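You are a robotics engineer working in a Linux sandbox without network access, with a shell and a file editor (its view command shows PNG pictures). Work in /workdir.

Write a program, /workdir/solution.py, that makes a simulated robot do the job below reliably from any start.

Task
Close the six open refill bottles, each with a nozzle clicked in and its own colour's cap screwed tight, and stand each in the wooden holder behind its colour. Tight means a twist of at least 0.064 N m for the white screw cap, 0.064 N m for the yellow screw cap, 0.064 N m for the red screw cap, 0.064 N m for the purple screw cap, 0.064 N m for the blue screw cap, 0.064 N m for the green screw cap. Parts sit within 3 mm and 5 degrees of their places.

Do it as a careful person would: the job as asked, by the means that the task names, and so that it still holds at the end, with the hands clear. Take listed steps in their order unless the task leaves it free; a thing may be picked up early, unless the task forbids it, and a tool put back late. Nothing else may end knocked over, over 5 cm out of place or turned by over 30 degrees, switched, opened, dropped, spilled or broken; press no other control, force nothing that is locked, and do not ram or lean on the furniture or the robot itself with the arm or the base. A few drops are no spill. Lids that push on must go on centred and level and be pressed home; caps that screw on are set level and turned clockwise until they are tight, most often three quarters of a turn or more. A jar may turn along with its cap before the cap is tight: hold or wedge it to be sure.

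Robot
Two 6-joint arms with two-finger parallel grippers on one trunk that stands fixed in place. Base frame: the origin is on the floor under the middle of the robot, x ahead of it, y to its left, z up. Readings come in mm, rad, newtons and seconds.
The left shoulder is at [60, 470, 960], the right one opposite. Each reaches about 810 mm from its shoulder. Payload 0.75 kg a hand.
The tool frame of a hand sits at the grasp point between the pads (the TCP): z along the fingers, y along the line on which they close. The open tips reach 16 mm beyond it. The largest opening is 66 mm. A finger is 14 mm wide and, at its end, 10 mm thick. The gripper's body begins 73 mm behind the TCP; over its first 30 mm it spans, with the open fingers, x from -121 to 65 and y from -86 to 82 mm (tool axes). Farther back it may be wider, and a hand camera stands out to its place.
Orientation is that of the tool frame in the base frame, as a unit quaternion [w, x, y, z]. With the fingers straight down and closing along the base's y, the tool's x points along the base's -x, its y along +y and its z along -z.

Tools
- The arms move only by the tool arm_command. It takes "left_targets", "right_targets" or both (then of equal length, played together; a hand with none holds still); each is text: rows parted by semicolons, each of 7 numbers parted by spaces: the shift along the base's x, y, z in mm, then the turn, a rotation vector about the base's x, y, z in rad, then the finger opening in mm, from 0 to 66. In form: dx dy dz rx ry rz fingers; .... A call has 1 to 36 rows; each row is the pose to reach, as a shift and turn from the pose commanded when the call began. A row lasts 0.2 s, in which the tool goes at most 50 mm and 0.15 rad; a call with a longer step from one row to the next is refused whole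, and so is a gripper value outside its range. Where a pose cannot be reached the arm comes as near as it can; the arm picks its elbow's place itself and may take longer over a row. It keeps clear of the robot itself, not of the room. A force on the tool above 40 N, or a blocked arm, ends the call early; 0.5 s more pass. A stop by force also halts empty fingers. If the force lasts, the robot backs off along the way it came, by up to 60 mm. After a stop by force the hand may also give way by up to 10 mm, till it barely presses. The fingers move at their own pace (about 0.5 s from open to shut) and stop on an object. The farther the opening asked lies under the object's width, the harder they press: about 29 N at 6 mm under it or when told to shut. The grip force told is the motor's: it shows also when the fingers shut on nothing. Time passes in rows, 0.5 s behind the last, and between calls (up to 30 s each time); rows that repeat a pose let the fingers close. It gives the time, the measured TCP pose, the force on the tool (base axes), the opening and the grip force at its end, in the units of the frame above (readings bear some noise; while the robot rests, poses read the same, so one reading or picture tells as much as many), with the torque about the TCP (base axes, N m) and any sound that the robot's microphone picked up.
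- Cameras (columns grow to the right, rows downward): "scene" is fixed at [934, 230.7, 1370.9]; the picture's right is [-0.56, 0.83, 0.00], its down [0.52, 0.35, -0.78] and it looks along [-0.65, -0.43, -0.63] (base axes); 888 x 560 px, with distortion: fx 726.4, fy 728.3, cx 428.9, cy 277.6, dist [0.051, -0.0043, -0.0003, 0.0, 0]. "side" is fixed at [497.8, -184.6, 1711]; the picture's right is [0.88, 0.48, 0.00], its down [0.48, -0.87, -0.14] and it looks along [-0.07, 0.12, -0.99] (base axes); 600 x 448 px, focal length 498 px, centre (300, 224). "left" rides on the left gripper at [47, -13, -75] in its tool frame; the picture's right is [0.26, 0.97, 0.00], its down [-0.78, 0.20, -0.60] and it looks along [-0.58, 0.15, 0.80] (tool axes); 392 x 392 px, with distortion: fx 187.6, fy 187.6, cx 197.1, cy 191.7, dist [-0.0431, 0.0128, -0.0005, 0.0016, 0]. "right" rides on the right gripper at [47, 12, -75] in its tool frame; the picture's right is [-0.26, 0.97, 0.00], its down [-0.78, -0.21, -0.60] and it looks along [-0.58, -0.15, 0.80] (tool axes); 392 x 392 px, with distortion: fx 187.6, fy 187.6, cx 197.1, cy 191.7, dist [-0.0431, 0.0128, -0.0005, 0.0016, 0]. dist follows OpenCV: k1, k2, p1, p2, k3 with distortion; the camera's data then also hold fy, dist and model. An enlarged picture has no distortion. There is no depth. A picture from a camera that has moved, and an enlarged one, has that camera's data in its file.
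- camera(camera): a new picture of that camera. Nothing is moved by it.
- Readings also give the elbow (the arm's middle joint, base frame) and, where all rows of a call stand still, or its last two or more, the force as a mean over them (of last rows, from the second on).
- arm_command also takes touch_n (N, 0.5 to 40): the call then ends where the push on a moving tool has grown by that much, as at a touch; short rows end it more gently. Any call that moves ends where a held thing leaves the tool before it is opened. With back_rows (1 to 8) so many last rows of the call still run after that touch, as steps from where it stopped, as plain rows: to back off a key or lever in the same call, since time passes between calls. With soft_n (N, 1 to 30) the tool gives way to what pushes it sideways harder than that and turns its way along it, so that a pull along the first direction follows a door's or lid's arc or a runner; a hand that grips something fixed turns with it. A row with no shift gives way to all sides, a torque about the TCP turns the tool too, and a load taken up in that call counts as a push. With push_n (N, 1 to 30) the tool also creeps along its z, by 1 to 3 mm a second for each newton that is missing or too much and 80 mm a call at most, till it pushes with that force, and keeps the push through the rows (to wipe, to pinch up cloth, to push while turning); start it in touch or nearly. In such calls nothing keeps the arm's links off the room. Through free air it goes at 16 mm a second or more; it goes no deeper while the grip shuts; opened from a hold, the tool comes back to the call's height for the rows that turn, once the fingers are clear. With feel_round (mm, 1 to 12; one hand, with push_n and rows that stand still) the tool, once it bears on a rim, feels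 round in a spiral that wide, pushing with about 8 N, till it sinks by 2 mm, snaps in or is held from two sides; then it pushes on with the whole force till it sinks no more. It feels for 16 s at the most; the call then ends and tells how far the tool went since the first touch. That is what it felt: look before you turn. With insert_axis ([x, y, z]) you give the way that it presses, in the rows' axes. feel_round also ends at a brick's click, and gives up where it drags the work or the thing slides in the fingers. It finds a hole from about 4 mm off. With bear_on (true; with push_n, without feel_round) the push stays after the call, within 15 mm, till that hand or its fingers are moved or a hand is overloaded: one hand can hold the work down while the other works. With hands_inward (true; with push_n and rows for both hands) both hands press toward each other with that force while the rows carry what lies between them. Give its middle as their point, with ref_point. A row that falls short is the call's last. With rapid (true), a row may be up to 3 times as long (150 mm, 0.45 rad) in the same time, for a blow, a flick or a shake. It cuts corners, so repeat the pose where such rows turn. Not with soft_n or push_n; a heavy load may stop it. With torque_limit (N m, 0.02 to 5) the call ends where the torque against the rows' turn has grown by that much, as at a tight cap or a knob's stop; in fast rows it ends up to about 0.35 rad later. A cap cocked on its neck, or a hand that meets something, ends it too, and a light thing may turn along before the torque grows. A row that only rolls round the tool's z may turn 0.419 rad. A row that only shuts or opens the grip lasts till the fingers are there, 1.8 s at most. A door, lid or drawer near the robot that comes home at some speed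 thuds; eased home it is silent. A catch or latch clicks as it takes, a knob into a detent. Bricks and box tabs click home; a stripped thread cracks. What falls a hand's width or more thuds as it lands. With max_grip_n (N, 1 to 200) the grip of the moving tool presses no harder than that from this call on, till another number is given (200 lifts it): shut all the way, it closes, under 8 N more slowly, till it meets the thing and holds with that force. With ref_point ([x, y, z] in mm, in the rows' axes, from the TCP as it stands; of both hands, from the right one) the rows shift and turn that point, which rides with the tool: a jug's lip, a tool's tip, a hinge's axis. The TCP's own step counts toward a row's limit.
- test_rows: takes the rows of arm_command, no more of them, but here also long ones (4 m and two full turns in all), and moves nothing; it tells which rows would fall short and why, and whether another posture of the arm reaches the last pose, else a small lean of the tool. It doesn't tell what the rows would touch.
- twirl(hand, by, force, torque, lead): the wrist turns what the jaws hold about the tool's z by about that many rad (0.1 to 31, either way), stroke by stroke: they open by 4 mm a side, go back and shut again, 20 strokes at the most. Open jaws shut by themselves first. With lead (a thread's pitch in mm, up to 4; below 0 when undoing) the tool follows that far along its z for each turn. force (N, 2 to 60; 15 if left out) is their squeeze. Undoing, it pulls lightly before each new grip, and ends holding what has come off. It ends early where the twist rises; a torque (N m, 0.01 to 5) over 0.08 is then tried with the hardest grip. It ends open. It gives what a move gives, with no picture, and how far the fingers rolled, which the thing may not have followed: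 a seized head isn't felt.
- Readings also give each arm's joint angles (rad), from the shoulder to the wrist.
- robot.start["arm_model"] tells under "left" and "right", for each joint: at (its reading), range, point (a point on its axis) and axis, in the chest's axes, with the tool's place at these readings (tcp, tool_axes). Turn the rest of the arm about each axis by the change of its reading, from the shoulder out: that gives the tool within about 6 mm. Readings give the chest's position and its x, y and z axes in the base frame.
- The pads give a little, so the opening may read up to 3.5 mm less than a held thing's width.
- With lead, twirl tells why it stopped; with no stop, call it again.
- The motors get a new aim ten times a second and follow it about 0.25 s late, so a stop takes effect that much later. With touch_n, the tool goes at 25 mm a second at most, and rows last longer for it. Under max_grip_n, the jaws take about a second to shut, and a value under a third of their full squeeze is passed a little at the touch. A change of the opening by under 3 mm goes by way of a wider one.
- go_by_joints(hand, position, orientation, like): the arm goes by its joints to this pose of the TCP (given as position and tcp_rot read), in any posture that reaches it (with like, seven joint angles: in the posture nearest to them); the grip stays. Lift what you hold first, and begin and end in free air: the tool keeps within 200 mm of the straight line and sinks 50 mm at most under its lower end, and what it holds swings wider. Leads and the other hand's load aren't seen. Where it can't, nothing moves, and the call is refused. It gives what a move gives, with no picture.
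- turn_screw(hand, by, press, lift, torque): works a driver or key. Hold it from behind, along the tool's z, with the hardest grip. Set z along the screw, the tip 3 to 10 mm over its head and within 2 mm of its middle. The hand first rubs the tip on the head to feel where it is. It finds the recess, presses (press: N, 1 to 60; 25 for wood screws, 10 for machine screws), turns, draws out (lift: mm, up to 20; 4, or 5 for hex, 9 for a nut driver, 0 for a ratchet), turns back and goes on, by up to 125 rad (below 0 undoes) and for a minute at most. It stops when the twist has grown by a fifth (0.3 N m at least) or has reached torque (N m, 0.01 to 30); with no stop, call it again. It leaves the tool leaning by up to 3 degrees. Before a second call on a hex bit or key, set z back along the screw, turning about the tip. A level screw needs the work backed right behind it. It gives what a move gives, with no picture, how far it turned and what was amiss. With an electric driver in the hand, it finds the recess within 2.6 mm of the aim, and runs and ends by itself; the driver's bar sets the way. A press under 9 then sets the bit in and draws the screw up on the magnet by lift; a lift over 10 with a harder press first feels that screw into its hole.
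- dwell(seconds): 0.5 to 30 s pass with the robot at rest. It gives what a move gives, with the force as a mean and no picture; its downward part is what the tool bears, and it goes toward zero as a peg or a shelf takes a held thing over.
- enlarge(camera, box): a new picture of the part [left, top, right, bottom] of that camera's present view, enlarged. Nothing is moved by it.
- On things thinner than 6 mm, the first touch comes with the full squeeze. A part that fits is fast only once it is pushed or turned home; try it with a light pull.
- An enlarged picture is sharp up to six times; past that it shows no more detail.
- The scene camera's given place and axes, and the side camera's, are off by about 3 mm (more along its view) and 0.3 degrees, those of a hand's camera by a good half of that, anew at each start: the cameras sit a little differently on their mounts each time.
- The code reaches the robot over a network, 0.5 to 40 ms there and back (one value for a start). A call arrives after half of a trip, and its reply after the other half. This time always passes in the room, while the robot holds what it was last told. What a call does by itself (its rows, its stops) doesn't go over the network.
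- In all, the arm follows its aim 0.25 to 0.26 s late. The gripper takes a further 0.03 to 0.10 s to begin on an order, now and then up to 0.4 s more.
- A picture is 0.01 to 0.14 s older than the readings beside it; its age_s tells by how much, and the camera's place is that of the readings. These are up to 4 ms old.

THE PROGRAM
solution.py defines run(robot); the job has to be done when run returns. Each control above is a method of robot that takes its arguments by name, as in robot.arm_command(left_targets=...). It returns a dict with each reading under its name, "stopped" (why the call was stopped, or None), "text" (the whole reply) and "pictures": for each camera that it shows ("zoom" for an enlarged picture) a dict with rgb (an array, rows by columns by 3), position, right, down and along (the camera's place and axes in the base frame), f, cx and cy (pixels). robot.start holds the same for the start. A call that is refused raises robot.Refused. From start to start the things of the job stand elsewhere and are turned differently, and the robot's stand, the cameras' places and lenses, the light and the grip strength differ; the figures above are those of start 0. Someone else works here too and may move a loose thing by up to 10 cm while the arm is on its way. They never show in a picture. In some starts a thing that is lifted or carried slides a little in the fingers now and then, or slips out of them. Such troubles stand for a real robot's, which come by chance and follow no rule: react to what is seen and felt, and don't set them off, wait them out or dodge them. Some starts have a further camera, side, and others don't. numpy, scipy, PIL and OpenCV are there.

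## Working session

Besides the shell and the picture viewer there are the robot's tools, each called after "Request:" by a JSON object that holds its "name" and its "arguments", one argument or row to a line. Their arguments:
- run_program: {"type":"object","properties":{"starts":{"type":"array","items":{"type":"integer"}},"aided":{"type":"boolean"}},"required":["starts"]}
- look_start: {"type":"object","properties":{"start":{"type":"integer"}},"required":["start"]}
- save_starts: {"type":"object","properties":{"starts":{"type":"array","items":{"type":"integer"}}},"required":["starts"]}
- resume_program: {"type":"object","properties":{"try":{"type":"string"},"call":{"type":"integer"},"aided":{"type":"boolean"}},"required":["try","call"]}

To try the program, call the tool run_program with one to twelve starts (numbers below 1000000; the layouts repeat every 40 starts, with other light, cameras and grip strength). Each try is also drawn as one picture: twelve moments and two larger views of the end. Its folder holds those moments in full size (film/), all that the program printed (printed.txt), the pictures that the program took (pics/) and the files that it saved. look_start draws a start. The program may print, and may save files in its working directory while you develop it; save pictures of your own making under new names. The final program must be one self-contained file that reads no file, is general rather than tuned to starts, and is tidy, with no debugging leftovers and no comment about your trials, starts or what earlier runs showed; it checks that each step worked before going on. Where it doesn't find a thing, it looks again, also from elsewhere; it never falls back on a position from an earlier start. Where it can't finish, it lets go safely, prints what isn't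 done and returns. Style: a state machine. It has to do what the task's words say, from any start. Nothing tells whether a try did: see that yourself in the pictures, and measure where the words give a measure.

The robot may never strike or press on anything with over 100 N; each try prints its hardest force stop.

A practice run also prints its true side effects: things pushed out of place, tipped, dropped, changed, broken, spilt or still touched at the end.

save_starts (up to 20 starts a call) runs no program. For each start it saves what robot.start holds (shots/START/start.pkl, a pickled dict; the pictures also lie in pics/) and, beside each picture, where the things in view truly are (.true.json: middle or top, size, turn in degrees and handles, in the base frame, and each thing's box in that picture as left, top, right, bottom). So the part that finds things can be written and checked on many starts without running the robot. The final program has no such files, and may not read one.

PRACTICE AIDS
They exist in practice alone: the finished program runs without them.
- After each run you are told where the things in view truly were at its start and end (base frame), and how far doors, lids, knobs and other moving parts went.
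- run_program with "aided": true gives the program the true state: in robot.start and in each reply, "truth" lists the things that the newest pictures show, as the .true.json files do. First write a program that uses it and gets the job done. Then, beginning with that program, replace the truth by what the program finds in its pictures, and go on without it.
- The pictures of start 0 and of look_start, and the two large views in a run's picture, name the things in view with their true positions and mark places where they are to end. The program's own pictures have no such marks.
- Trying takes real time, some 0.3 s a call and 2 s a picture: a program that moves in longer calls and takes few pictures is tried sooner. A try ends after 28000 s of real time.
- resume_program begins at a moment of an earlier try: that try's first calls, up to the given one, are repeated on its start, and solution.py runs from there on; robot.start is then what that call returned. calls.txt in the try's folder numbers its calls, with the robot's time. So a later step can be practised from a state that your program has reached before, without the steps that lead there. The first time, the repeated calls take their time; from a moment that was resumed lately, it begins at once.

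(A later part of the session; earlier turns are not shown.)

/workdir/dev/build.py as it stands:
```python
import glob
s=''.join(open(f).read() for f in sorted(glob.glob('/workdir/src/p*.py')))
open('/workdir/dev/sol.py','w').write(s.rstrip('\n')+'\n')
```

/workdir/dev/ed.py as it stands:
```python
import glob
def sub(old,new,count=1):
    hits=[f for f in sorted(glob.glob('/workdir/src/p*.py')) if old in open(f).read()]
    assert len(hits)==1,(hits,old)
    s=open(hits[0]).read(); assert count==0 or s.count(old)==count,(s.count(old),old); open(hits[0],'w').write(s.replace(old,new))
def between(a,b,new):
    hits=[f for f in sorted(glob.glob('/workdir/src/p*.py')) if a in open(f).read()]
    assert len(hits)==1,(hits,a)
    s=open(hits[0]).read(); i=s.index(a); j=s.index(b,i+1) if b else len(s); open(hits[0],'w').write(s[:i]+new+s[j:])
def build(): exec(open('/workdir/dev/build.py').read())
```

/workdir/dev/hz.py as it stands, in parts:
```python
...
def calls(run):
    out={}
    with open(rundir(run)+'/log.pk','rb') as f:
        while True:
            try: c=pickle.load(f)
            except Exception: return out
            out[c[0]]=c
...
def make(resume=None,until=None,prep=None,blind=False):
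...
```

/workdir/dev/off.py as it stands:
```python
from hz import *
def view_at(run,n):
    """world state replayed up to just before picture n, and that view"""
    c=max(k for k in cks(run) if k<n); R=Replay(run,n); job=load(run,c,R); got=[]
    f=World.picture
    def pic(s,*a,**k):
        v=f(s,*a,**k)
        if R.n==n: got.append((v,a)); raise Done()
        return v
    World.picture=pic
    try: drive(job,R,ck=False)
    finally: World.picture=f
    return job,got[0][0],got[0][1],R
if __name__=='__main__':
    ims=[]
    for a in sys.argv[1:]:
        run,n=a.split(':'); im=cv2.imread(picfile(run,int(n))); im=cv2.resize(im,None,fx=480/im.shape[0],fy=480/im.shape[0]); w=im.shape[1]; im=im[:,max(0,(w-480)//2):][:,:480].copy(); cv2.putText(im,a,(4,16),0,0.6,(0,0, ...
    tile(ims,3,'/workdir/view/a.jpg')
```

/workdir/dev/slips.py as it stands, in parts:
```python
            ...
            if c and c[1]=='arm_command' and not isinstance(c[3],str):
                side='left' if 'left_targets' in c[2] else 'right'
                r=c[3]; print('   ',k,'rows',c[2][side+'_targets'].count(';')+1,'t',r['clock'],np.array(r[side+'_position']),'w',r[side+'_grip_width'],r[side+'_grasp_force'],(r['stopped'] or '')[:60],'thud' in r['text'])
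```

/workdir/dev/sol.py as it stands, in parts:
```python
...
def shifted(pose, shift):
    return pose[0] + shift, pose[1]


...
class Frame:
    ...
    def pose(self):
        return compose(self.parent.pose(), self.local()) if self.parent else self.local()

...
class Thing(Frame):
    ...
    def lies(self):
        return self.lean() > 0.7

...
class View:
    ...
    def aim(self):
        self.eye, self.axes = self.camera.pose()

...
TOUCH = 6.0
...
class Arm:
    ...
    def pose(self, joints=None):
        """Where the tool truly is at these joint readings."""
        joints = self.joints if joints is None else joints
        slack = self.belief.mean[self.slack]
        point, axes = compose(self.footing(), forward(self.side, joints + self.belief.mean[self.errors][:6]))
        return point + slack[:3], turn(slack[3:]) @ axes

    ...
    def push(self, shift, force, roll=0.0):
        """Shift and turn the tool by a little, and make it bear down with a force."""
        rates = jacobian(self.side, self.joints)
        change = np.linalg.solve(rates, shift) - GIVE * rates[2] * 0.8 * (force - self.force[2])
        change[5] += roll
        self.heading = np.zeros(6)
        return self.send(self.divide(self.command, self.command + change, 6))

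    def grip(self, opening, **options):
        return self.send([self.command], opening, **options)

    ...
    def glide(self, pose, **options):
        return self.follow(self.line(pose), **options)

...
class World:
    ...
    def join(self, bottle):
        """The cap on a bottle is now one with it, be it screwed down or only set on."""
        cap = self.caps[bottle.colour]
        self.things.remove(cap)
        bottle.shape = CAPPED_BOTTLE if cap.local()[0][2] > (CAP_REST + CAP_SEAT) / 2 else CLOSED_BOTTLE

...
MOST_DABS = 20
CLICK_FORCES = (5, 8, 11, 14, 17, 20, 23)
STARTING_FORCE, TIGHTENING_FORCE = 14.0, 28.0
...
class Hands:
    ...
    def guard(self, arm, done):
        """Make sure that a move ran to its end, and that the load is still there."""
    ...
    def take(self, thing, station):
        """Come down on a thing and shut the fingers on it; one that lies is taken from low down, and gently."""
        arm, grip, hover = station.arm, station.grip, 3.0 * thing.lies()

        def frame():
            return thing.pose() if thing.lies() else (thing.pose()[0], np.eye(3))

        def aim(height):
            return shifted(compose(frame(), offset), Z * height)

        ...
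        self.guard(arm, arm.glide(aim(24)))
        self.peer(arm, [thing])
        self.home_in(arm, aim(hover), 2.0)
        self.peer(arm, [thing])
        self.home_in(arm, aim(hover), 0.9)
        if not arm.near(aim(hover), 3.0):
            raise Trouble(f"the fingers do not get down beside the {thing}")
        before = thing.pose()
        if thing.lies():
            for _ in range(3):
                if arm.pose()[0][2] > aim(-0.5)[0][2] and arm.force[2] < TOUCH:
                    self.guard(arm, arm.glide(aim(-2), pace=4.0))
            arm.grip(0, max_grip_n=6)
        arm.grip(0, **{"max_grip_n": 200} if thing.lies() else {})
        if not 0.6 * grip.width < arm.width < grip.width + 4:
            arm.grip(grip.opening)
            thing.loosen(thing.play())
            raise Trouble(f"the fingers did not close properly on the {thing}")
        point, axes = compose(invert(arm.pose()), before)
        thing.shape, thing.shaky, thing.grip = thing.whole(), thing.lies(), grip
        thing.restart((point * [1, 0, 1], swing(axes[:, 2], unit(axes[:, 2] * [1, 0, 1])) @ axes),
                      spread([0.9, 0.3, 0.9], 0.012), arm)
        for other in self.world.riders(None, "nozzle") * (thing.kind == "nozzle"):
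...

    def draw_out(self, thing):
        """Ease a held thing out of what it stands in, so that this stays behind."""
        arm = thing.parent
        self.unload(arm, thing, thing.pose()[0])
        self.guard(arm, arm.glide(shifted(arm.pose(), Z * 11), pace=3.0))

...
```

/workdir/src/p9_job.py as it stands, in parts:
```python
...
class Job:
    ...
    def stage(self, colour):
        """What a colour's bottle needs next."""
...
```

```bash
cd /workdir/dev; cat > /tmp/t2.py <<'EOF'
import sys; sys.path.insert(0,'/workdir/dev')
from hz import *
C=calls('044_192')
for n in [*range(426,432),*range(441,446),*range(458,463),*range(486,490)]:
    c=C[n]; r=c[3]
    if 'right_position' in r:
        w,*v=r['right_tcp_rot']; R=Rotation.from_quat([*v,w]).as_matrix()
        print(n,c[1],{k:v for k,v in c[2].items() if 'targets' not in k},len(c[2].get('right_targets','').split(';')),np.array(r['right_position']),'y',R[:,1],'f',np.array(r['right_force']),'m',np.array(r['right_moment']),r['right_grip_width'],r['right_grasp_force'],r['clock'])
EOF
python3 /tmp/t2.py; python3 off.py 044_192:423 044_192:440 044_192:454 044_192:465 044_192:469 044_192:486
```

```text
426 arm_command {} 1 [ 447.3 -302.2  768.3] y [-0.21 -0.98  0.04] f [-1.2 -2.2  1.6] m [-0.05 -0.03 -0.02] 29.9 0.0 533.2
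427 arm_command {} 1 [ 447.6 -300.5  767.8] y [-0.21 -0.98  0.03] f [-1.6 -1.4  1.2] m [ 0.   -0.03  0.03] 29.9 0.1 533.9
428 arm_command {} 3 [ 448.9 -298.4  767.5] y [-0.21 -0.98  0.03] f [-14.   -4.7  16.7] m [-0.32  0.3  -0.21] 31.8 4.2 535.1
429 arm_command {'max_grip_n': 6} 1 [ 448.8 -298.8  767.4] y [-0.21 -0.98  0.03] f [-14.6  -5.   19.5] m [-0.36  0.33 -0.3 ] 30.9 4.3 540.6
430 arm_command {'max_grip_n': 200} 1 [ 449.1 -299.   767.6] y [-0.21 -0.98  0.03] f [1.9 0.5 2.3] m [0.11 0.01 0.02] 23.1 0.4 541.4
431 arm_command {} 1 [ 448.9 -300.   767.7] y [-0.21 -0.98  0.03] f [-1.5 -0.2  2.1] m [0.08 0.   0.1 ] 30.2 0.1 542.1
441 arm_command {} 1 [ 449.  -299.2  767.9] y [-0.12 -0.99  0.02] f [0.5 0.3 0.8] m [0.04 0.03 0.04] 30.2 0.1 550.9
442 arm_command {} 2 [ 448.2 -298.   767.7] y [-0.12 -0.99  0.02] f [-5.4 -2.  10.7] m [-0.24  0.11 -0.07] 30.6 1.5 551.8
443 arm_command {'max_grip_n': 6} 1 [ 448.7 -300.2  767.7] y [-0.14 -0.99  0.02] f [-12.7  -5.5  18.1] m [-0.33  0.26 -0.24] 26.6 3.4 557.4
444 arm_command {'max_grip_n': 200} 1 [ 449.5 -303.1  767.8] y [-0.14 -0.99  0.02] f [0.2 0.9 0.5] m [ 0.01 -0.02  0.1 ] 16.2 0.0 558.1
445 arm_command {} 1 [ 449.2 -302.3  768. ] y [-0.14 -0.99  0.02] f [-0.7  2.   1.3] m [0.06 0.02 0.04] 30.6 0.1 558.8
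458 arm_command {} 1 [ 451.5 -304.5  768.6] y [-0.23 -0.97 -0.  ] f [ 0.8 -0.1 -2.4] m [0.01 0.05 0.  ] 30.1 0.1 569.5
459 arm_command {} 4 [ 453.  -305.   768.3] y [-0.24 -0.97 -0.  ] f [-7.3 -2.5 13.6] m [-0.2   0.13 -0.11] 31.5 1.6 570.9
460 arm_command {'max_grip_n': 6} 1 [ 452.5 -306.9  767.7] y [-0.24 -0.97 -0.01] f [-14.2  -4.7  18.6] m [-0.33  0.32 -0.23] 27.4 4.0 576.4
461 arm_command {'max_grip_n': 200} 1 [ 453.8 -307.   768.3] y [-0.25 -0.97 -0.01] f [1.2 1.7 1.8] m [ 0.05 -0.03  0.07] 17.0 0.0 577.2
462 arm_command {} 1 [ 452.8 -305.7  768.3] y [-0.24 -0.97 -0.  ] f [1.  1.7 0.8] m [0.01 0.01 0.09] 29.1 0.1 578.1
487 arm_command {} 3 [ 466.3 -315.7  767.3] y [-0.37 -0.93  0.03] f [-6.8 -2.5 11.5] m [-0.07  0.14 -0.1 ] 30.7 1.6 618.8
488 arm_command {'max_grip_n': 6} 1 [ 467.  -314.   767.4] y [-0.37 -0.93  0.03] f [-6.  -1.6  9.8] m [-0.01  0.05  0.03] 22.7 3.7 624.4
489 arm_command {'max_grip_n': 200} 1 [ 467.1 -314.   767.4] y [-0.37 -0.93  0.03] f [-4.2 -1.6  8.5] m [-0.09  0.05 -0.02] 10.9 21.0 625.1
```

View /workdir/view/a.jpg

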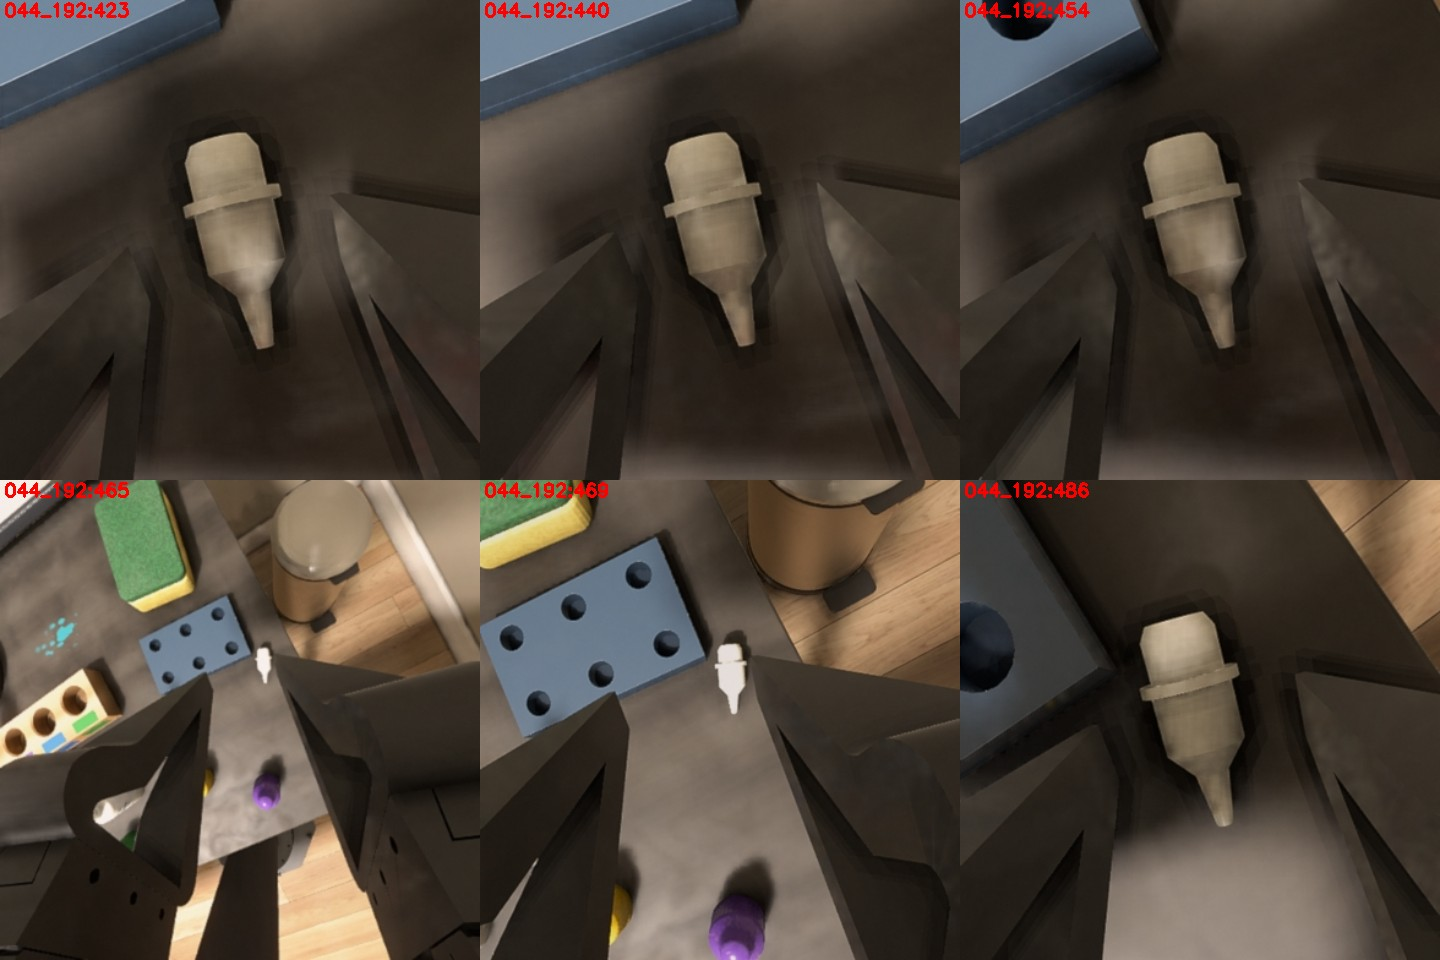

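```bash
cd /workdir/dev; cat > /tmp/t3.py <<'EOF'
import sys; sys.path.insert(0,'/workdir/dev')
from hz import *
for d in sorted(glob.glob('/workdir/runs/0[34]*_start*')):
    run=os.path.basename(d).replace('start','')
    if int(run[:3])<33 or not os.path.exists(d+'/log.pk'): continue
    C=calls(run)
    for n,c in C.items():
        if c[2].get('max_grip_n')==6 and n+1 in C and n-1 in C:
            s='left' if 'left_targets' in c[2] else 'right'
            p=next(C[k][3] for k in range(n-1,0,-1) if s+'_force' in C[k][3])
            print(run,n,' | '.join('z %.1f fz %5.1f w %.1f'%(r[s+'_position'][2],r[s+'_force'][2],r[s+'_grip_width']) for r in(p,c[3],C[n+1][3])),C[n+1][3][s+'_grasp_force'],'STOP' if C[n+1][3]['stopped'] else '')
EOF
python3 /tmp/t3.py
```

```text
038_100 690 z 767.4 fz   1.2 w 30.3 | z 766.0 fz   1.6 w 13.9 | z 766.1 fz   0.0 w 13.1 33.1 
038_100 722 z 767.4 fz   0.8 w 30.4 | z 766.7 fz   0.4 w 13.6 | z 766.7 fz   1.6 w 13.1 33.1 
038_100 754 z 768.0 fz   1.2 w 29.8 | z 767.5 fz   5.5 w 11.0 | z 767.5 fz   7.5 w 10.5 33.0 
038_100 839 z 772.4 fz   1.8 w 34.3 | z 771.6 fz   0.7 w 15.6 | z 771.6 fz   0.5 w 14.8 28.9 
038_102 290 z 775.0 fz   0.7 w 44.3 | z 771.9 fz   1.7 w 27.3 | z 771.9 fz   2.5 w 26.6 31.7 
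038_102 326 z 771.1 fz   1.9 w 34.0 | z 771.4 fz   3.2 w 14.8 | z 771.4 fz   2.0 w 14.0 27.9 
038_102 362 z 767.4 fz   1.4 w 34.2 | z 765.7 fz   1.1 w 15.0 | z 765.7 fz  -0.2 w 14.5 28.9 
038_103 297 z 770.1 fz   0.1 w 34.2 | z 768.7 fz   3.1 w 15.1 | z 768.4 fz   4.1 w 14.5 29.8 
038_103 326 z 771.8 fz   1.3 w 34.4 | z 770.3 fz   3.6 w 14.9 | z 770.3 fz   1.8 w 14.2 32.9 
038_103 694 z 776.1 fz   1.2 w 34.2 | z 774.8 fz   0.5 w 15.1 | z 774.8 fz  -0.2 w 14.5 32.9 
038_94 302 z 772.5 fz   1.3 w 34.3 | z 771.0 fz   2.5 w 14.7 | z 770.9 fz   3.3 w 14.2 28.3 
038_94 338 z 768.8 fz   1.4 w 34.1 | z 768.7 fz   1.1 w 14.9 | z 768.9 fz   0.6 w 14.3 33.1 
038_95 685 z 766.6 fz   1.1 w 30.0 | z 766.6 fz   0.7 w 13.9 | z 766.6 fz   1.1 w 13.4 26.8 
038_95 761 z 772.2 fz   1.6 w 34.4 | z 772.2 fz   3.0 w 15.1 | z 772.5 fz  -0.2 w 14.6 23.6 
039_107 89 z 796.2 fz   1.3 w 34.5 | z 795.8 fz   0.6 w 14.9 | z 795.7 fz   1.6 w 14.3 29.2 
039_107 152 z 768.5 fz   2.6 w 34.4 | z 768.5 fz   1.7 w 27.3 | z 768.5 fz   1.6 w 26.4 31.6 
039_107 165 z 768.4 fz   1.3 w 34.7 | z 768.2 fz   3.9 w 26.9 | z 768.4 fz   1.4 w 26.2 30.1 
039_107 180 z 767.1 fz   1.2 w 34.2 | z 766.1 fz   0.6 w 14.9 | z 765.9 fz   2.3 w 14.3 32.2 
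039_107 328 z 765.1 fz   0.9 w 34.7 | z 763.9 fz   0.4 w 15.2 | z 763.8 fz   1.7 w 14.7 31.6 
039_108 90 z 801.9 fz   0.3 w 33.2 | z 798.8 fz   1.7 w 14.8 | z 798.8 fz   2.3 w 14.2 28.8 
040_137 94 z 775.0 fz   0.7 w 29.7 | z 774.6 fz   2.7 w 13.7 | z 774.7 fz   1.7 w 13.4 25.9 
040_143 314 z 774.4 fz   9.4 w 43.4 | z 773.4 fz   3.5 w 24.7 | z 773.4 fz   3.0 w 24.3 25.8 
040_143 1239 z 771.7 fz   9.8 w 43.5 | z 770.2 fz  11.7 w 28.2 | z 770.2 fz  10.9 w 27.2 25.2 
040_143 1268 z 768.3 fz   1.2 w 44.6 | z 766.6 fz   3.7 w 24.6 | z 766.4 fz   5.6 w 24.0 27.6 
040_143 1297 z 774.0 fz  11.8 w 44.4 | z 773.0 fz  15.7 w 32.1 | z 772.9 fz  13.1 w 24.1 27.7 
043_149 595 z 782.1 fz  21.9 w 29.7 | z 780.3 fz  15.9 w 14.1 | z 780.1 fz  18.6 w 13.4 29.6 
043_149 637 z 772.2 fz  10.2 w 30.0 | z 769.7 fz  13.9 w 12.4 | z 769.7 fz  11.2 w 10.9 30.4 
043_149 719 z 765.7 fz   6.4 w 29.8 | z 765.2 fz   1.7 w 14.0 | z 765.0 fz   5.3 w 13.1 29.8 
044_176 1133 z 767.0 fz  10.5 w 29.9 | z 767.0 fz  11.9 w 23.5 | z 767.1 fz   8.0 w 13.3 21.0 
044_176 1167 z 767.1 fz   3.5 w 30.1 | z 767.5 fz   4.6 w 14.0 | z 767.5 fz   4.6 w 13.2 21.1 
044_192 429 z 767.5 fz  16.7 w 31.8 | z 767.4 fz  19.5 w 30.9 | z 767.6 fz   2.3 w 23.1 0.4 STOP
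044_192 443 z 767.7 fz  10.7 w 30.6 | z 767.7 fz  18.1 w 26.6 | z 767.8 fz   0.5 w 16.2 0.0 STOP
044_192 460 z 768.3 fz  13.6 w 31.5 | z 767.7 fz  18.6 w 27.4 | z 768.3 fz   1.8 w 17.0 0.0 STOP
044_192 488 z 767.3 fz  11.5 w 30.7 | z 767.4 fz   9.8 w 22.7 | z 767.4 fz   8.5 w 10.9 21.0 
```

```bash
cd /workdir; grep -v "bear\|settle\|sink" runs/044_start176/trace.txt | awk '/^== 41 /,/^== 5[0-9] /' | cut -c1-200 | head -30; grep -v "bear\|settle\|sink" runs/044_start176/trace.txt | awk '/^== 1120 /,/^== 12[0-9][0-9] /' | cut -c1-200 | head -70
```

```text
== 1120 plan_nozzle ('green', 'nozzle') t=1474 real=2916 cpu=376
PRINT Trouble: there is no way to carry the nozzle to its place.
== 1120 recover ('green', 'nozzle') t=1474 real=2919 cpu=378
== 1121 dare ('green', 'nozzle') t=1479 real=2922 cpu=378
== 1121 plan_nozzle ('green', 'nozzle') t=1479 real=2922 cpu=378
PRINT Trouble: there is no way to carry the nozzle to its place.
== 1121 recover ('green', 'nozzle') t=1479 real=2926 cpu=380
== 1121 dare ('green', 'nozzle') t=1479 real=2926 cpu=380
== 1121 plan_nozzle ('green', 'nozzle') t=1479 real=2926 cpu=380
== 1121 take ('green', 'nozzle') t=1479 real=2960 cpu=405
  take nozzle right at [ 422. -293.  758.] tilt 18 q [ 0.52  0.41  2.17 -0.36  0.29  0.63] cost 11.4
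    pic 1123 right f188 H74~ bB35~ N91
    pic 1123 right f188 H74~ bB64~ N91
    pic 1125 scene f2393 bB76~ gC61 N73
    pic 1127 right f613 N87
   peer N:[5.3 2.7 0.2]t98/98
    pic 1129 right f545 N92
   peer N:[5.3 2.7 0.2]t98/98
   grip 1133 0 w 23.5 3.6
   grip 1134 0 w 13.3 21.0
== 1134 deliver ('green', 'nozzle') t=1525 real=2991 cpu=407
  put nozzle to None [342. -26. 750.]
    pic 1136 right f411 N21
    pic 1136 right f411 N28
    pic 1138 right f188 H73~ gB91~ bB72~ pB72~ wB30~ gC88 N70
    pic 1140 scene f2016 gB75 bB74~ pB57~ gC80 N81~
    pic 1144 right f522 gB29~ N82
    pic 1144 scene f4555 gB91 N93~
   peer N:[5.7 3.1 0.0]t98/98 local [-13.89  -0.    12.28] [56.4   0.04]
   grip 1149 30.0 w 30.0 0.0
    pic 1152 right f683 N86
    pic 1152 scene f4555 gB93~ N72
   peer N:[5.1 3.2 -0.2]t98/98
== 1152 plan_nozzle ('green', 'nozzle') t=1541 real=3019 cpu=410
== 1152 take ('green', 'nozzle') t=1541 real=3020 cpu=411
  take nozzle right at [348. -15. 758.] tilt 42 q [ 1.29  0.89  1.35 -0.88  1.03  1.95] cost 2.8
    pic 1155 right f188 H76 rB55~ yB49~ gB77 bB69~ pB70 wB59~ gC69 N73~
    pic 1157 scene f2258 H86~ rB76 yB53~ gB84 bB68~ pB80 gC57 N76
    pic 1159 right f552 gB64~ N84
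   peer N:[4.9 3.0 -0.6]t98/98
    pic 1161 right f540 gB51~ N76
   peer N:[4.9 3.0 -0.6]t98/98
   grip 1167 0 w 14.0 5.4
   grip 1168 0 w 13.2 21.1
== 1168 deliver ('green', 'nozzle') t=1559 real=3041 cpu=413
  put nozzle to green bottle [403. -41. 812.]
    pic 1170 right f416 H89 rB46~ yB76~ gB70 bB71~ pB67~ N58
    pic 1170 right f416 H89 rB43~ yB75~ gB69 bB72~ pB66~ N12
    pic 1172 right f188 H75~ rB80~ gB80 bB77 pB91~ N83
    pic 1174 scene f1995 H81~ rB70 yB60~ gB74 bB80 pB71 gC84 N89~
    pic 1179 right f431 H98~ rB84~ gB71~ pB58~ N84
    pic 1179 scene f4064 gB88 pB66~ gC40~ N93~
    pic 1179 side f3676 H88~ rB64~ yB67~ gB82 N72~
   peer N:[5.5 3.1 0.8]t2/1 gB:[5.1 2.4 0.1]t0/0 local [-11.41  -0.21  21.77] [46.92  1.44]
    pic 1183 right f426 H98~ rB85~ gB80~ pB68~ N84
    pic 1183 scene f4114 gB83 pB67~ gC37~ N87~
   peer N:[5.6 2.9 -0.0]t1/0 gB:[5.1 2.4 0.1]t0/0 local [-11.43  -0.24  21.79] [46.92  1.57]
   ! 1189 None ['heard: snap']
   grip 1192 30.0 w 30.6 0.0
    pic 1195 right f444 H99~ rB86~ gB54 pB56~
    pic 1195 scene f3686 rB70~ gB82 bB88~ pB80 gC29~
   peer gB:[5.0 2.3 0.1]t0/0
== 1195 plan_cap ('green', 'cap') t=1587 real=3087 cpu=421
== 1195 take ('green', 'cap') t=1587 real=3105 cpu=435
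  take green cap right at [ 333. -146.  750.] tilt 0 q [0.86 0.57 1.77 0.01 0.8  2.7 ] cost 0.1
    pic 1199 right f188 gC80
    pic 1201 scene f2339 gB63 bB76~ gC72
    pic 1203 right f468 gC85
   peer 
    pic 1205 right f391 gC85
```

```bash
cd /workdir; cat > /tmp/e3.py <<'EOF'
import sys; sys.path.insert(0,'/workdir/dev')
from ed import *
between('''        if thing.lies():
            for _ in range(3):
                if arm.pose()[0][2] > aim(-0.5)''','''        if not 0.6 * grip.width < arm.width''','''        if thing.lies():
            self.pinch(arm, aim(0), grip)
        else:
            arm.grip(0)
''')
sub('''    def draw_out(self, thing):''','''    def pinch(self, arm, pose, grip):
        """Feel for the bench beside a lying thing and shut the fingers gently; tips that bear on the bench stick."""
        for _ in range(3):
            if arm.pose()[0][2] > pose[0][2] - 0.5 and arm.force[2] < TOUCH:
                self.guard(arm, arm.glide(shifted(pose, -2 * Z), pace=4.0))
        for squeeze in GENTLE_SQUEEZES:
            for _ in range(3):
                if arm.force[2] > TOUCH:
                    self.guard(arm, arm.push(np.zeros(6), 0))
            arm.grip(0, max_grip_n=squeeze)
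            if arm.width < grip.width + 5:
                break
        arm.grip(0, max_grip_n=200)

    def draw_out(self, thing):''')
sub('''CLICK_FORCES = (''','''GENTLE_SQUEEZES = (6, 8, 10, 12)
CLICK_FORCES = (''')
sub('''        """Come down on a thing and shut the fingers on it; one that lies is taken from low down, and gently."""''',
'''        """Come down on a thing and shut the fingers on it."""''')
build()
EOF
python3 /tmp/e3.py; cat > solution.py <<'EOF'
import sys; sys.path.insert(0,'/workdir/dev')
from hz import *
run=make(resume=('044_192',414),until=lambda job: job.failures.total()>5 or job.stage('green')!='nozzle')
EOF
ls runs/044_start192/ck | grep 041; sed -n 412,417p runs/044_start192/calls.txt
```

```text
0414.gz
1041.gz
412 520.8 s arm_command
413 520.9 s enlarge
414 521.0 s enlarge
415 524.0 s arm_command
416 526.6 s arm_command
417 526.6 s camera
```

Request:
{"name": "resume_program", "arguments": {
  "try": "044_start192",
  "call": 414,
  "aided": true
}}

```text
start 192: the program ran to its end; ended at 3923 s after 1611 calls; force stops 0; side effects: rb red nozzle on the floor; rb green on the floor; picture: runs/045_start192/film.png
truly, at the start (base frame, mm): wooden bottle holder middle [524.0, -22.0, 762.0], turned -88.0 degrees; white refill bottle middle [427.0, -132.0, 785.0], turned -89.0 degrees; yellow refill bottle middle [442.0, 64.0, 785.0], turned -71.0 degrees; red refill bottle middle [440.0, -262.0, 785.0], turned -81.0 degrees; purple refill bottle middle [447.0, 1.0, 785.0], turned -87.0 degrees; blue refill bottle middle [454.0, -196.0, 785.0], turned -129.0 degrees; green refill bottle middle [458.0, -54.0, 785.0], turned -87.0 degrees; dropper nozzle middle [508.0, -231.0, 770.0], turned -94.0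 degrees; white screw cap middle [376.0, 12.0, 770.0], turned 24.0 degrees; dropper nozzle middle [506.0, -265.0, 770.0], turned -94.0 degrees; yellow screw cap middle [403.0, -209.0, 770.0], turned -99.0 degrees; dropper nozzle middle [456.0, -299.0, 756.0], turned -68.0 degrees; red screw cap middle [396.0, 98.0, 770.0], turned -89.0 degrees; dropper nozzle middle [542.0, -233.0, 770.0], turned -94.0 degrees; purple screw cap middle [370.0, -266.0, 770.0], turned -98.0 degrees; dropper nozzle middle [539.0, -267.0, 770.0], turned -94.0 degrees
truly, at the end (base frame, mm): wooden bottle holder middle [524.0, -22.0, 762.0], turned -88.0 degrees; white refill bottle middle [527.0, 90.0, 791.0], turned 154.0 degrees; yellow refill bottle middle [527.0, 46.0, 791.0], turned 134.0 degrees; red refill bottle middle [529.0, 1.0, 791.0], turned -148.0 degrees; purple refill bottle middle [532.0, -44.0, 791.0], turned 176.0 degrees; blue refill bottle middle [533.0, -89.0, 791.0], turned -129.0 degrees; green refill bottle middle [566.0, -520.0, 14.0], turned -123.0 degrees; dropper nozzle middle [532.0, -44.0, 833.0], turned 167.0 degrees; white screw cap middle [527.0, 90.0, 832.0], turned -93.0 degrees; dropper nozzle middle [529.0, 1.0, 833.0], turned -171.0 degrees; yellow screw cap middle [527.0, 46.0, 832.0], turned -170.0 degrees; dropper nozzle middle [602.0, -544.0, 16.0], turned 39.0 degrees; red screw cap middle [529.0, 1.0, 832.0], turned 131.0 degrees; dropper nozzle middle [533.0, -89.0, 833.0], turned -92.0 degrees; purple screw cap middle [532.0, -44.0, 832.0], turned -155.0 degrees; dropper nozzle middle [527.0, 46.0, 833.0], turned -81.0 degrees
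522 Trouble: the nozzle went past the mouth of the green bottle.
531 Trouble: the green bottle is no longer where it was.
725 The green bottle was not found.
740 Trouble: the green bottle does not show where it should be.
745 Trouble: the nozzle slipped out of the fingers.
943 The nozzle was not found.
1827 The green bottle was not found.
2024 The nozzle was not found.
2025 Not done: the green bottle has no nozzle clicked in.
```

```bash
cd /workdir; awk '{print} /^== 53[1-9] search/{exit}' runs/045_start192/trace.txt | cut -c1-190 | head -190
```

```text
CAMS ['zoom']
== 414 plan_nozzle ('green', 'nozzle') t=522 real=0 cpu=1
== 414 take ('green', 'nozzle') t=522 real=1 cpu=2
  take nozzle right at [ 466. -297.  758.] tilt 34 q [ 0.62  0.51  2.13 -1.39  0.46 -1.05] cost 2.4
    pic 417 right f188 H63~ yC75~ pC73 N90
    pic 419 scene f2047 bB16 wB22~ yC89 pC52~ N74
    pic 419 scene f2047 bB83 wB75~ yC89 pC52~ N74
    pic 421 right f674 N99
   peer N:[4.3 -5.4 0.1]t98/98
   settle 422 [-1.57 -0.17 -0.17] [0.11 0.32 0.25] fz 2.2
    pic 423 right f553 N94
   peer N:[4.3 -5.4 0.1]t98/98
   settle 426 [-0.51 -0.22  0.16] [-0.    0.19 -0.06] fz 1.2
   grip 429 0 w 13.8 3.7
   grip 430 0 w 13.1 20.8
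== 430 deliver ('green', 'nozzle') t=538 real=20 cpu=4
  put nozzle to green bottle [453. -48. 812.]
    pic 432 right f449 pC82~ N8
    pic 432 right f449 pC79~ N10
    pic 434 right f188 H57~ rB70 gB75~ bB33~ wB82~ N47
    pic 436 scene f2064 H87 rB56 yB8 gB78 bB87 pB5 wB89 yC82 gC93 bC88 wC80~ N35
    pic 436 scene f2064 H86 rB56 yB91 gB78 bB87 pB5 wB89 yC82 gC93 bC88 wC79~ N35
    pic 436 scene f2064 H87 rB56 yB91 gB78 bB87 pB6 wB89 yC82 gC93 bC88 wC80~ N35
    pic 438 right f185 H50~ rB85 gB65~ bB0~ wB73~ N32
    pic 438 right f185 H51~ rB85 gB64~ bB0~ wB71~ N48
   settle 439 [-1.09 -1.8   0.06] [-0.34  0.38 -0.53] fz 0.8
    pic 442 right f346 H85~ rB73~ gB72 pB0~ N13
    pic 442 right f346 H86~ rB72~ gB76~ pB0~ N50
    pic 442 scene f3771 rB55~ yB88~ gB78 pB0 wB86 gC70 bC65 wC66~ N20
    pic 442 scene f3771 rB55~ yB88~ gB78 pB80 wB86 gC70 bC65 wC67~ N21
    pic 442 scene f3771 rB55~ yB88~ gB78 pB80 wB86 gC70 bC65 wC66~ N20
    pic 442 side f3676 H94~ gB80 pB67 wB67 N80
   peer N:[5.5 -4.5 -0.3]t9/0 gB:[5.0 -6.0 0.1]t0/0 local [ 6.7   0.15 20.43] [-50.41   0.24]
   settle 444 [ 1.22 -0.19 -0.12] [ 0.14 -0.14 -0.17] fz -2.2
    pic 446 right f344 H85~ rB80~ gB82 pB89~ N20
    pic 446 right f344 H85~ rB80~ gB82 pB87~ N22
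    pic 446 scene f3774 rB52~ yB88~ gB81 pB78 wB87 gC69 bC72~ wC81~ N17
    pic 446 scene f3774 rB53~ yB88~ gB81 pB78 wB87 gC69 bC72~ wC81~ N17
    pic 450 right f268 H80~ rB79~ gB78 pB77~ wB69~ N21
    pic 450 right f268 H80~ rB79~ gB78 pB77~ wB69~ N27
    pic 450 scene f3284 H93~ rB55 yB92 gB69 pB73 wB88 gC73 bC58~ wC81~ N19~
    pic 450 scene f3284 H93~ rB55 yB92 gB70 pB73 wB88 gC73 bC57~ wC69~ N24
    pic 450 side f3676 H92~ gB88~ pB63 wB68 N52
   peer N:[3.9 -5.6 2.1]t8/4 gB:[5.0 -6.0 0.1]t0/0 local [ 8.45  0.24 21.03] [-52.06   1.15]
   settle 453 [-0.26 -0.03  1.09] [ 0.07 -0.06 -0.11] fz -1.4
   sink 454 6.9 True [1.11 2.3  5.15] f [-0.6 -2.8  3.2]
   bear 455 F 5 off [1.54 2.23 5.06] lean 0.4 f [-1.  -0.3  6.6] mz -0.09 w 13.1 q5 2.13
   bear 456 F 8 off [1.86 1.54 4.77] lean 0.6 f [-0.9  0.8  7.7] mz -0.06 w 13.1 q5 2.13
   bear 457 F 11 off [0.3  0.41 4.1 ] lean 0.4 f [0.8 2.6 9.7] mz -0.05 w 13.1 q5 2.13
   bear 458 F 14 off [-0.14  0.24  3.98] lean 0.1 f [ 0.2  2.9 11.4] mz 0.0 w 13.1 q5 2.13
   bear 459 F 17 off [-0.62 -0.28  3.84] lean 0.3 f [ 1.9  2.2 15.2] mz 0.03 w 13.1 q5 2.13
   bear 460 F 20 off [-0.77 -0.53  3.79] lean 0.3 f [ 1.4  3.2 17.5] mz -0.03 w 13.1 q5 2.13
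   bear 461 F 23 off [-1.15 -0.84  3.59] lean 0.5 f [ 1.2  2.  21.3] mz -0.01 w 13.1 q5 2.13
   bear 462 F 0 off [-0.42 -0.03  3.92] lean 0.3 f [-0.6  0.3  6.8] mz -0.01 w 13.1 q5 2.13
   bear 463 F 0 off [-0.14 -0.17  4.51] lean 0.1 f [-1.1 -0.3  1.5] mz -0.04 w 13.1 q5 2.13
   bear 464 F 5 off [ 0.04 -0.25  4.42] lean 0.3 f [-1.4 -1.9  5.2] mz 0.05 w 13.1 q5 2.14
   bear 465 F 8 off [-0.05 -0.24  4.32] lean 0.3 f [-0.3 -0.3  5.1] mz -0.08 w 13.1 q5 2.14
   bear 466 F 11 off [-0.18 -0.39  4.02] lean 0.1 f [ 0.  -0.1 11.5] mz -0.01 w 13.1 q5 2.13
   bear 467 F 14 off [-0.06 -0.18  3.89] lean 0.1 f [-0.7 -1.9 14.6] mz 0.08 w 13.1 q5 2.13
   bear 468 F 17 off [ 0.11 -0.03  3.83] lean 0.3 f [-1.  -2.  15.3] mz 0.09 w 13.1 q5 2.12
   bear 469 F 20 off [0.05 0.06 3.65] lean 0.3 f [-1.4  0.3 18.7] mz -0.06 w 13.1 q5 2.12
   bear 470 F 23 off [0.03 0.11 3.65] lean 0.3 f [-1.5 -0.2 20.6] mz -0.04 w 13.1 q5 2.12
   bear 471 F 0 off [0.55 0.23 4.32] lean 0.3 f [ 0.  -0.1  5.3] mz -0.03 w 13.1 q5 2.13
   bear 472 F 0 off [0.67 0.14 4.43] lean 0.1 f [-1.3 -1.1  3.8] mz 0.01 w 13.1 q5 2.13
   settle 474 [-0.23  0.26 -0.36] [0.01 0.18 0.16] fz -3.0
   sink 475 6.9 True [-0.23  0.42  4.8 ] f [-2.8 -3.2  3.4]
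   bear 476 F 5 off [0.24 0.9  4.98] lean 0.4 f [-1.8 -0.8  2.8] mz -0.06 w 13.1 q5 2.14
   bear 477 F 8 off [-0.31  0.51  3.5 ] lean 0.2 f [-0.1  1.2  5.9] mz -0.07 w 13.1 q5 2.14
   bear 478 F 11 off [-1.47  0.08  2.05] lean 0.1 f [-2.2 -0.5 10. ] mz 0.07 w 13.1 q5 2.14
   bear 479 F 14 off [-1.63  0.34  1.6 ] lean 0.3 f [-1.   0.3 12. ] mz -0.04 w 13.1 q5 2.14
   bear 480 F 17 off [-2.18  0.37  0.91] lean 0.6 f [-1.6 -0.7 16.6] mz 0.03 w 13.1 q5 2.13
   bear 481 F 20 off [-2.18  0.33  0.63] lean 0.6 f [-0.9 -0.1 17.7] mz -0.08 w 13.1 q5 2.14
   bear 482 F 23 off [-2.08  0.32 -2.93] lean 0.8 f [-2.2 -2.3 20.9] mz 0.07 w 13.2 q5 2.13
   bear 483 F 0 off [-0.77  0.89 -2.45] lean 0.4 f [-2.2 -0.1  3.8] mz 0.0 w 13.2 q5 2.13
   bear 484 F 5 off [-0.61  0.99 -2.51] lean 0.4 f [-1.6 -1.3  5.1] mz 0.01 w 13.2 q5 2.13
   bear 485 F 8 off [-0.23  0.73 -2.46] lean 0.1 f [-1.1  0.6  6.3] mz -0.05 w 13.2 q5 2.14
   bear 486 F 11 off [-0.13  0.02 -2.67] lean 0.1 f [-2.2 -1.4 11.9] mz 0.07 w 13.2 q5 2.14
   bear 487 F 14 off [-0.02 -0.02 -2.66] lean 0.1 f [-1.6  0.8 12.9] mz 0.03 w 13.2 q5 2.14
   bear 488 F 17 off [-0.03 -0.22 -2.69] lean 0.2 f [-0.4  1.8 16.8] mz -0.1 w 13.1 q5 2.15
   bear 489 F 20 off [-0.27 -0.29 -2.9 ] lean 0.3 f [-1.8 -0.5 18.7] mz 0.09 w 13.2 q5 2.14
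   bear 490 F 23 off [-0.71 -0.57 -3.39] lean 0.3 f [-1.3 -0.5 19.7] mz 0.06 w 13.2 q5 2.14
   bear 491 F 0 off [ 0.47  0.1  -3.35] lean 0.2 f [-1.3  0.5  4.7] mz -0.07 w 13.2 q5 2.15
   bear 492 F 0 off [ 0.72 -0.23 -3.38] lean 0.2 f [-1.5 -2.5  3.6] mz 0.01 w 13.2 q5 2.15
   settle 494 [-0.13  0.62  0.78] [-0.12  0.14 -0.06] fz -2.5
   sink 495 6.9 True [-0.4  -1.95  1.93] f [0.5 1.6 0.7]
   bear 496 F 5 off [-0.9  -2.55 -2.1 ] lean 0.3 f [0.8 0.9 1.7] mz -0.03 w 13.1 q5 2.14
   bear 497 F 8 off [ 0.98 -3.62 -2.57] lean 0.3 f [ 0.2 -1.2  8. ] mz -0.11 w 13.1 q5 2.14
   bear 498 F 11 off [ 1.44 -3.47 -2.64] lean 0.6 f [-1.2 -4.6 12.1] mz 0.03 w 13.1 q5 2.13
   bear 499 F 14 off [ 1.39 -3.62 -2.78] lean 0.4 f [-0.2 -4.  13.3] mz 0.0 w 13.1 q5 2.14
   bear 500 F 17 off [ 1.85 -3.24 -2.96] lean 0.4 f [-0.5 -2.9 15.5] mz 0.04 w 13.1 q5 2.13
   bear 501 F 20 off [ 2.18 -2.01 -2.93] lean 0.3 f [-0.4 -3.1 18.9] mz 0.08 w 13.2 q5 2.13
   bear 502 F 23 off [-1.3   0.62 -3.56] lean 0.6 f [-1.7 -2.3 20. ] mz 0.01 w 13.6 q5 2.13
   bear 503 F 0 off [-6.29  7.39 -4.22] lean 0.2 f [-2.   0.   5.2] mz -0.04 w 13.5 q5 2.13
   bear 504 F 0 off [-2.7   5.   -4.04] lean 0.3 f [-0.9  1.2  1.2] mz -0.1 w 13.6 q5 2.14
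   bear 505 F 5 off [-2.07  4.43 -4.28] lean 0.7 f [0.4 3.5 5.7] mz -0.02 w 13.6 q5 2.15
   bear 506 F 8 off [-2.33  2.45 -4.24] lean 0.5 f [-0.4  3.4  7.6] mz -0.08 w 13.6 q5 2.15
   bear 507 F 11 off [-0.5  -0.22 -4.18] lean 0.2 f [0.2 3.1 9.3] mz -0.06 w 13.6 q5 2.16
   bear 508 F 14 off [ 1.05 -2.46 -4.27] lean 0.1 f [ 0.   0.9 13.2] mz 0.03 w 13.6 q5 2.15
   bear 509 F 17 off [ 0.79 -2.87 -4.37] lean 0.3 f [-0.5 -0.1 15.5] mz 0.0 w 13.6 q5 2.15
   bear 510 F 20 off [ 0.97 -2.81 -4.4 ] lean 0.6 f [-0.7 -2.6 18.6] mz 0.12 w 13.6 q5 2.14
   bear 511 F 23 off [ 0.23 -2.39 -4.78] lean 0.5 f [-1.5 -2.2 20.3] mz 0.06 w 13.6 q5 2.14
   bear 512 F 0 off [-0.11  0.41 -5.07] lean 0.3 f [-2.8 -2.7  7.7] mz 0.02 w 13.6 q5 2.14
   bear 513 F 0 off [ 0.6   1.07 -4.23] lean 0.1 f [-1.3 -2.2  0.5] mz 0.01 w 13.6 q5 2.14
   settle 516 [-0.24 -0.7  -0.96] [-0.07  0.12  0.1 ] fz 0.7
   sink 517 6.9 True [-0.6  -0.38  2.24] f [-1.7 -3.3  0.1]
   bear 518 F 5 off [-0.96 -1.45 -2.97] lean 0.5 f [-0.8 -3.   0.6] mz 0.02 w 13.5 q5 2.14
   bear 519 F 8 off [-1.24 -1.54 -4.58] lean 0.6 f [-1.2 -2.2  6.6] mz -0.06 w 13.5 q5 2.14
   bear 520 F 11 off [-1.25  0.02 -4.77] lean 0.7 f [-1.4 -2.7 10. ] mz 0.04 w 13.5 q5 2.13
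   bear 521 F 14 off [-4.79  3.65 -5.65] lean 0.6 f [-2.6 -1.6 11. ] mz 0.03 w 13.6 q5 2.13
   bear 522 F 17 off [-6.31  5.37 -6.69] lean 0.8 f [-3.2  2.  14.1] mz 0.02 w 13.6 q5 2.14
PRINT Trouble: the nozzle went past the mouth of the green bottle.
== 522 recover ('green', 'nozzle') t=642 real=196 cpu=29
== 523 deliver ('green', 'nozzle') t=644 real=198 cpu=29
  put nozzle to green bottle [453. -48. 812.]
    pic 525 right f450 N0
    pic 525 right f450 N53
    pic 527 right f188 H55 rB71~ yB68~ gB0 bB88 pB78 wB75 yC72~ gC94~ bC100~ N55
    pic 529 scene f2064 H88 rB61 yB89 gB0 bB85 pB69 wB86 yC86 gC86 bC48 wC65~ N37
    pic 529 scene f2064 H88 rB62 yB89 gB0 bB85 pB70 wB86 yC86 gC86 bC48 wC65~ N54
    pic 531 right f185 H62 rB69~ yB90~ gB0 bB89 pB77 wB74 yC75~ gC87~ bC100~ N71
PRINT Trouble: the green bottle is no longer where it was.
== 531 recover ('green', 'nozzle') t=655 real=222 cpu=36
== 532 search ('green', 'nozzle') t=657 real=224 cpu=36
```

```bash
cd /workdir/dev; grep -n "pic 44[0-9]\|pic 45[0-9]" ../runs/045_start192/trace.txt | head -3; python3 - <<'EOF'
import sys; sys.path.insert(0,'/workdir/dev')
from hz import *
C=calls('045_192')
print([(n,c[1],c[2].get('camera')) for n,c in C.items() if n<532 and c[1] in('camera','enlarge')])
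EOF
python3 off.py 045_192:423 045_192:432 045_192:440 045_192:441 045_192:442 045_192:445 045_192:446 045_192:450 045_192:525
```

```text
27:    pic 442 right f346 H85~ rB73~ gB72 pB0~ N13
28:    pic 442 right f346 H86~ rB72~ gB76~ pB0~ N50
29:    pic 442 scene f3771 rB55~ yB88~ gB78 pB0 wB86 gC70 bC65 wC66~ N20
[(417, 'camera', 'right'), (419, 'enlarge', 'scene'), (421, 'enlarge', 'right'), (423, 'enlarge', 'right'), (432, 'enlarge', 'right'), (434, 'camera', 'right'), (436, 'enlarge', 'scene'), (438, 'enlarge', 'right'), (440, 'enlarge', 'right'), (441, 'enlarge', 'scene'), (442, 'enlarge', 'side'), (445, 'enlarge', 'right'), (446, 'enlarge', 'scene'), (448, 'enlarge', 'right'), (449, 'enlarge', 'scene'), (450, 'enlarge', 'side'), (525, 'enlarge', 'right'), (527, 'camera', 'right'), (529, 'enlarge', 'scene'), (531, 'enlarge', 'right')]
```

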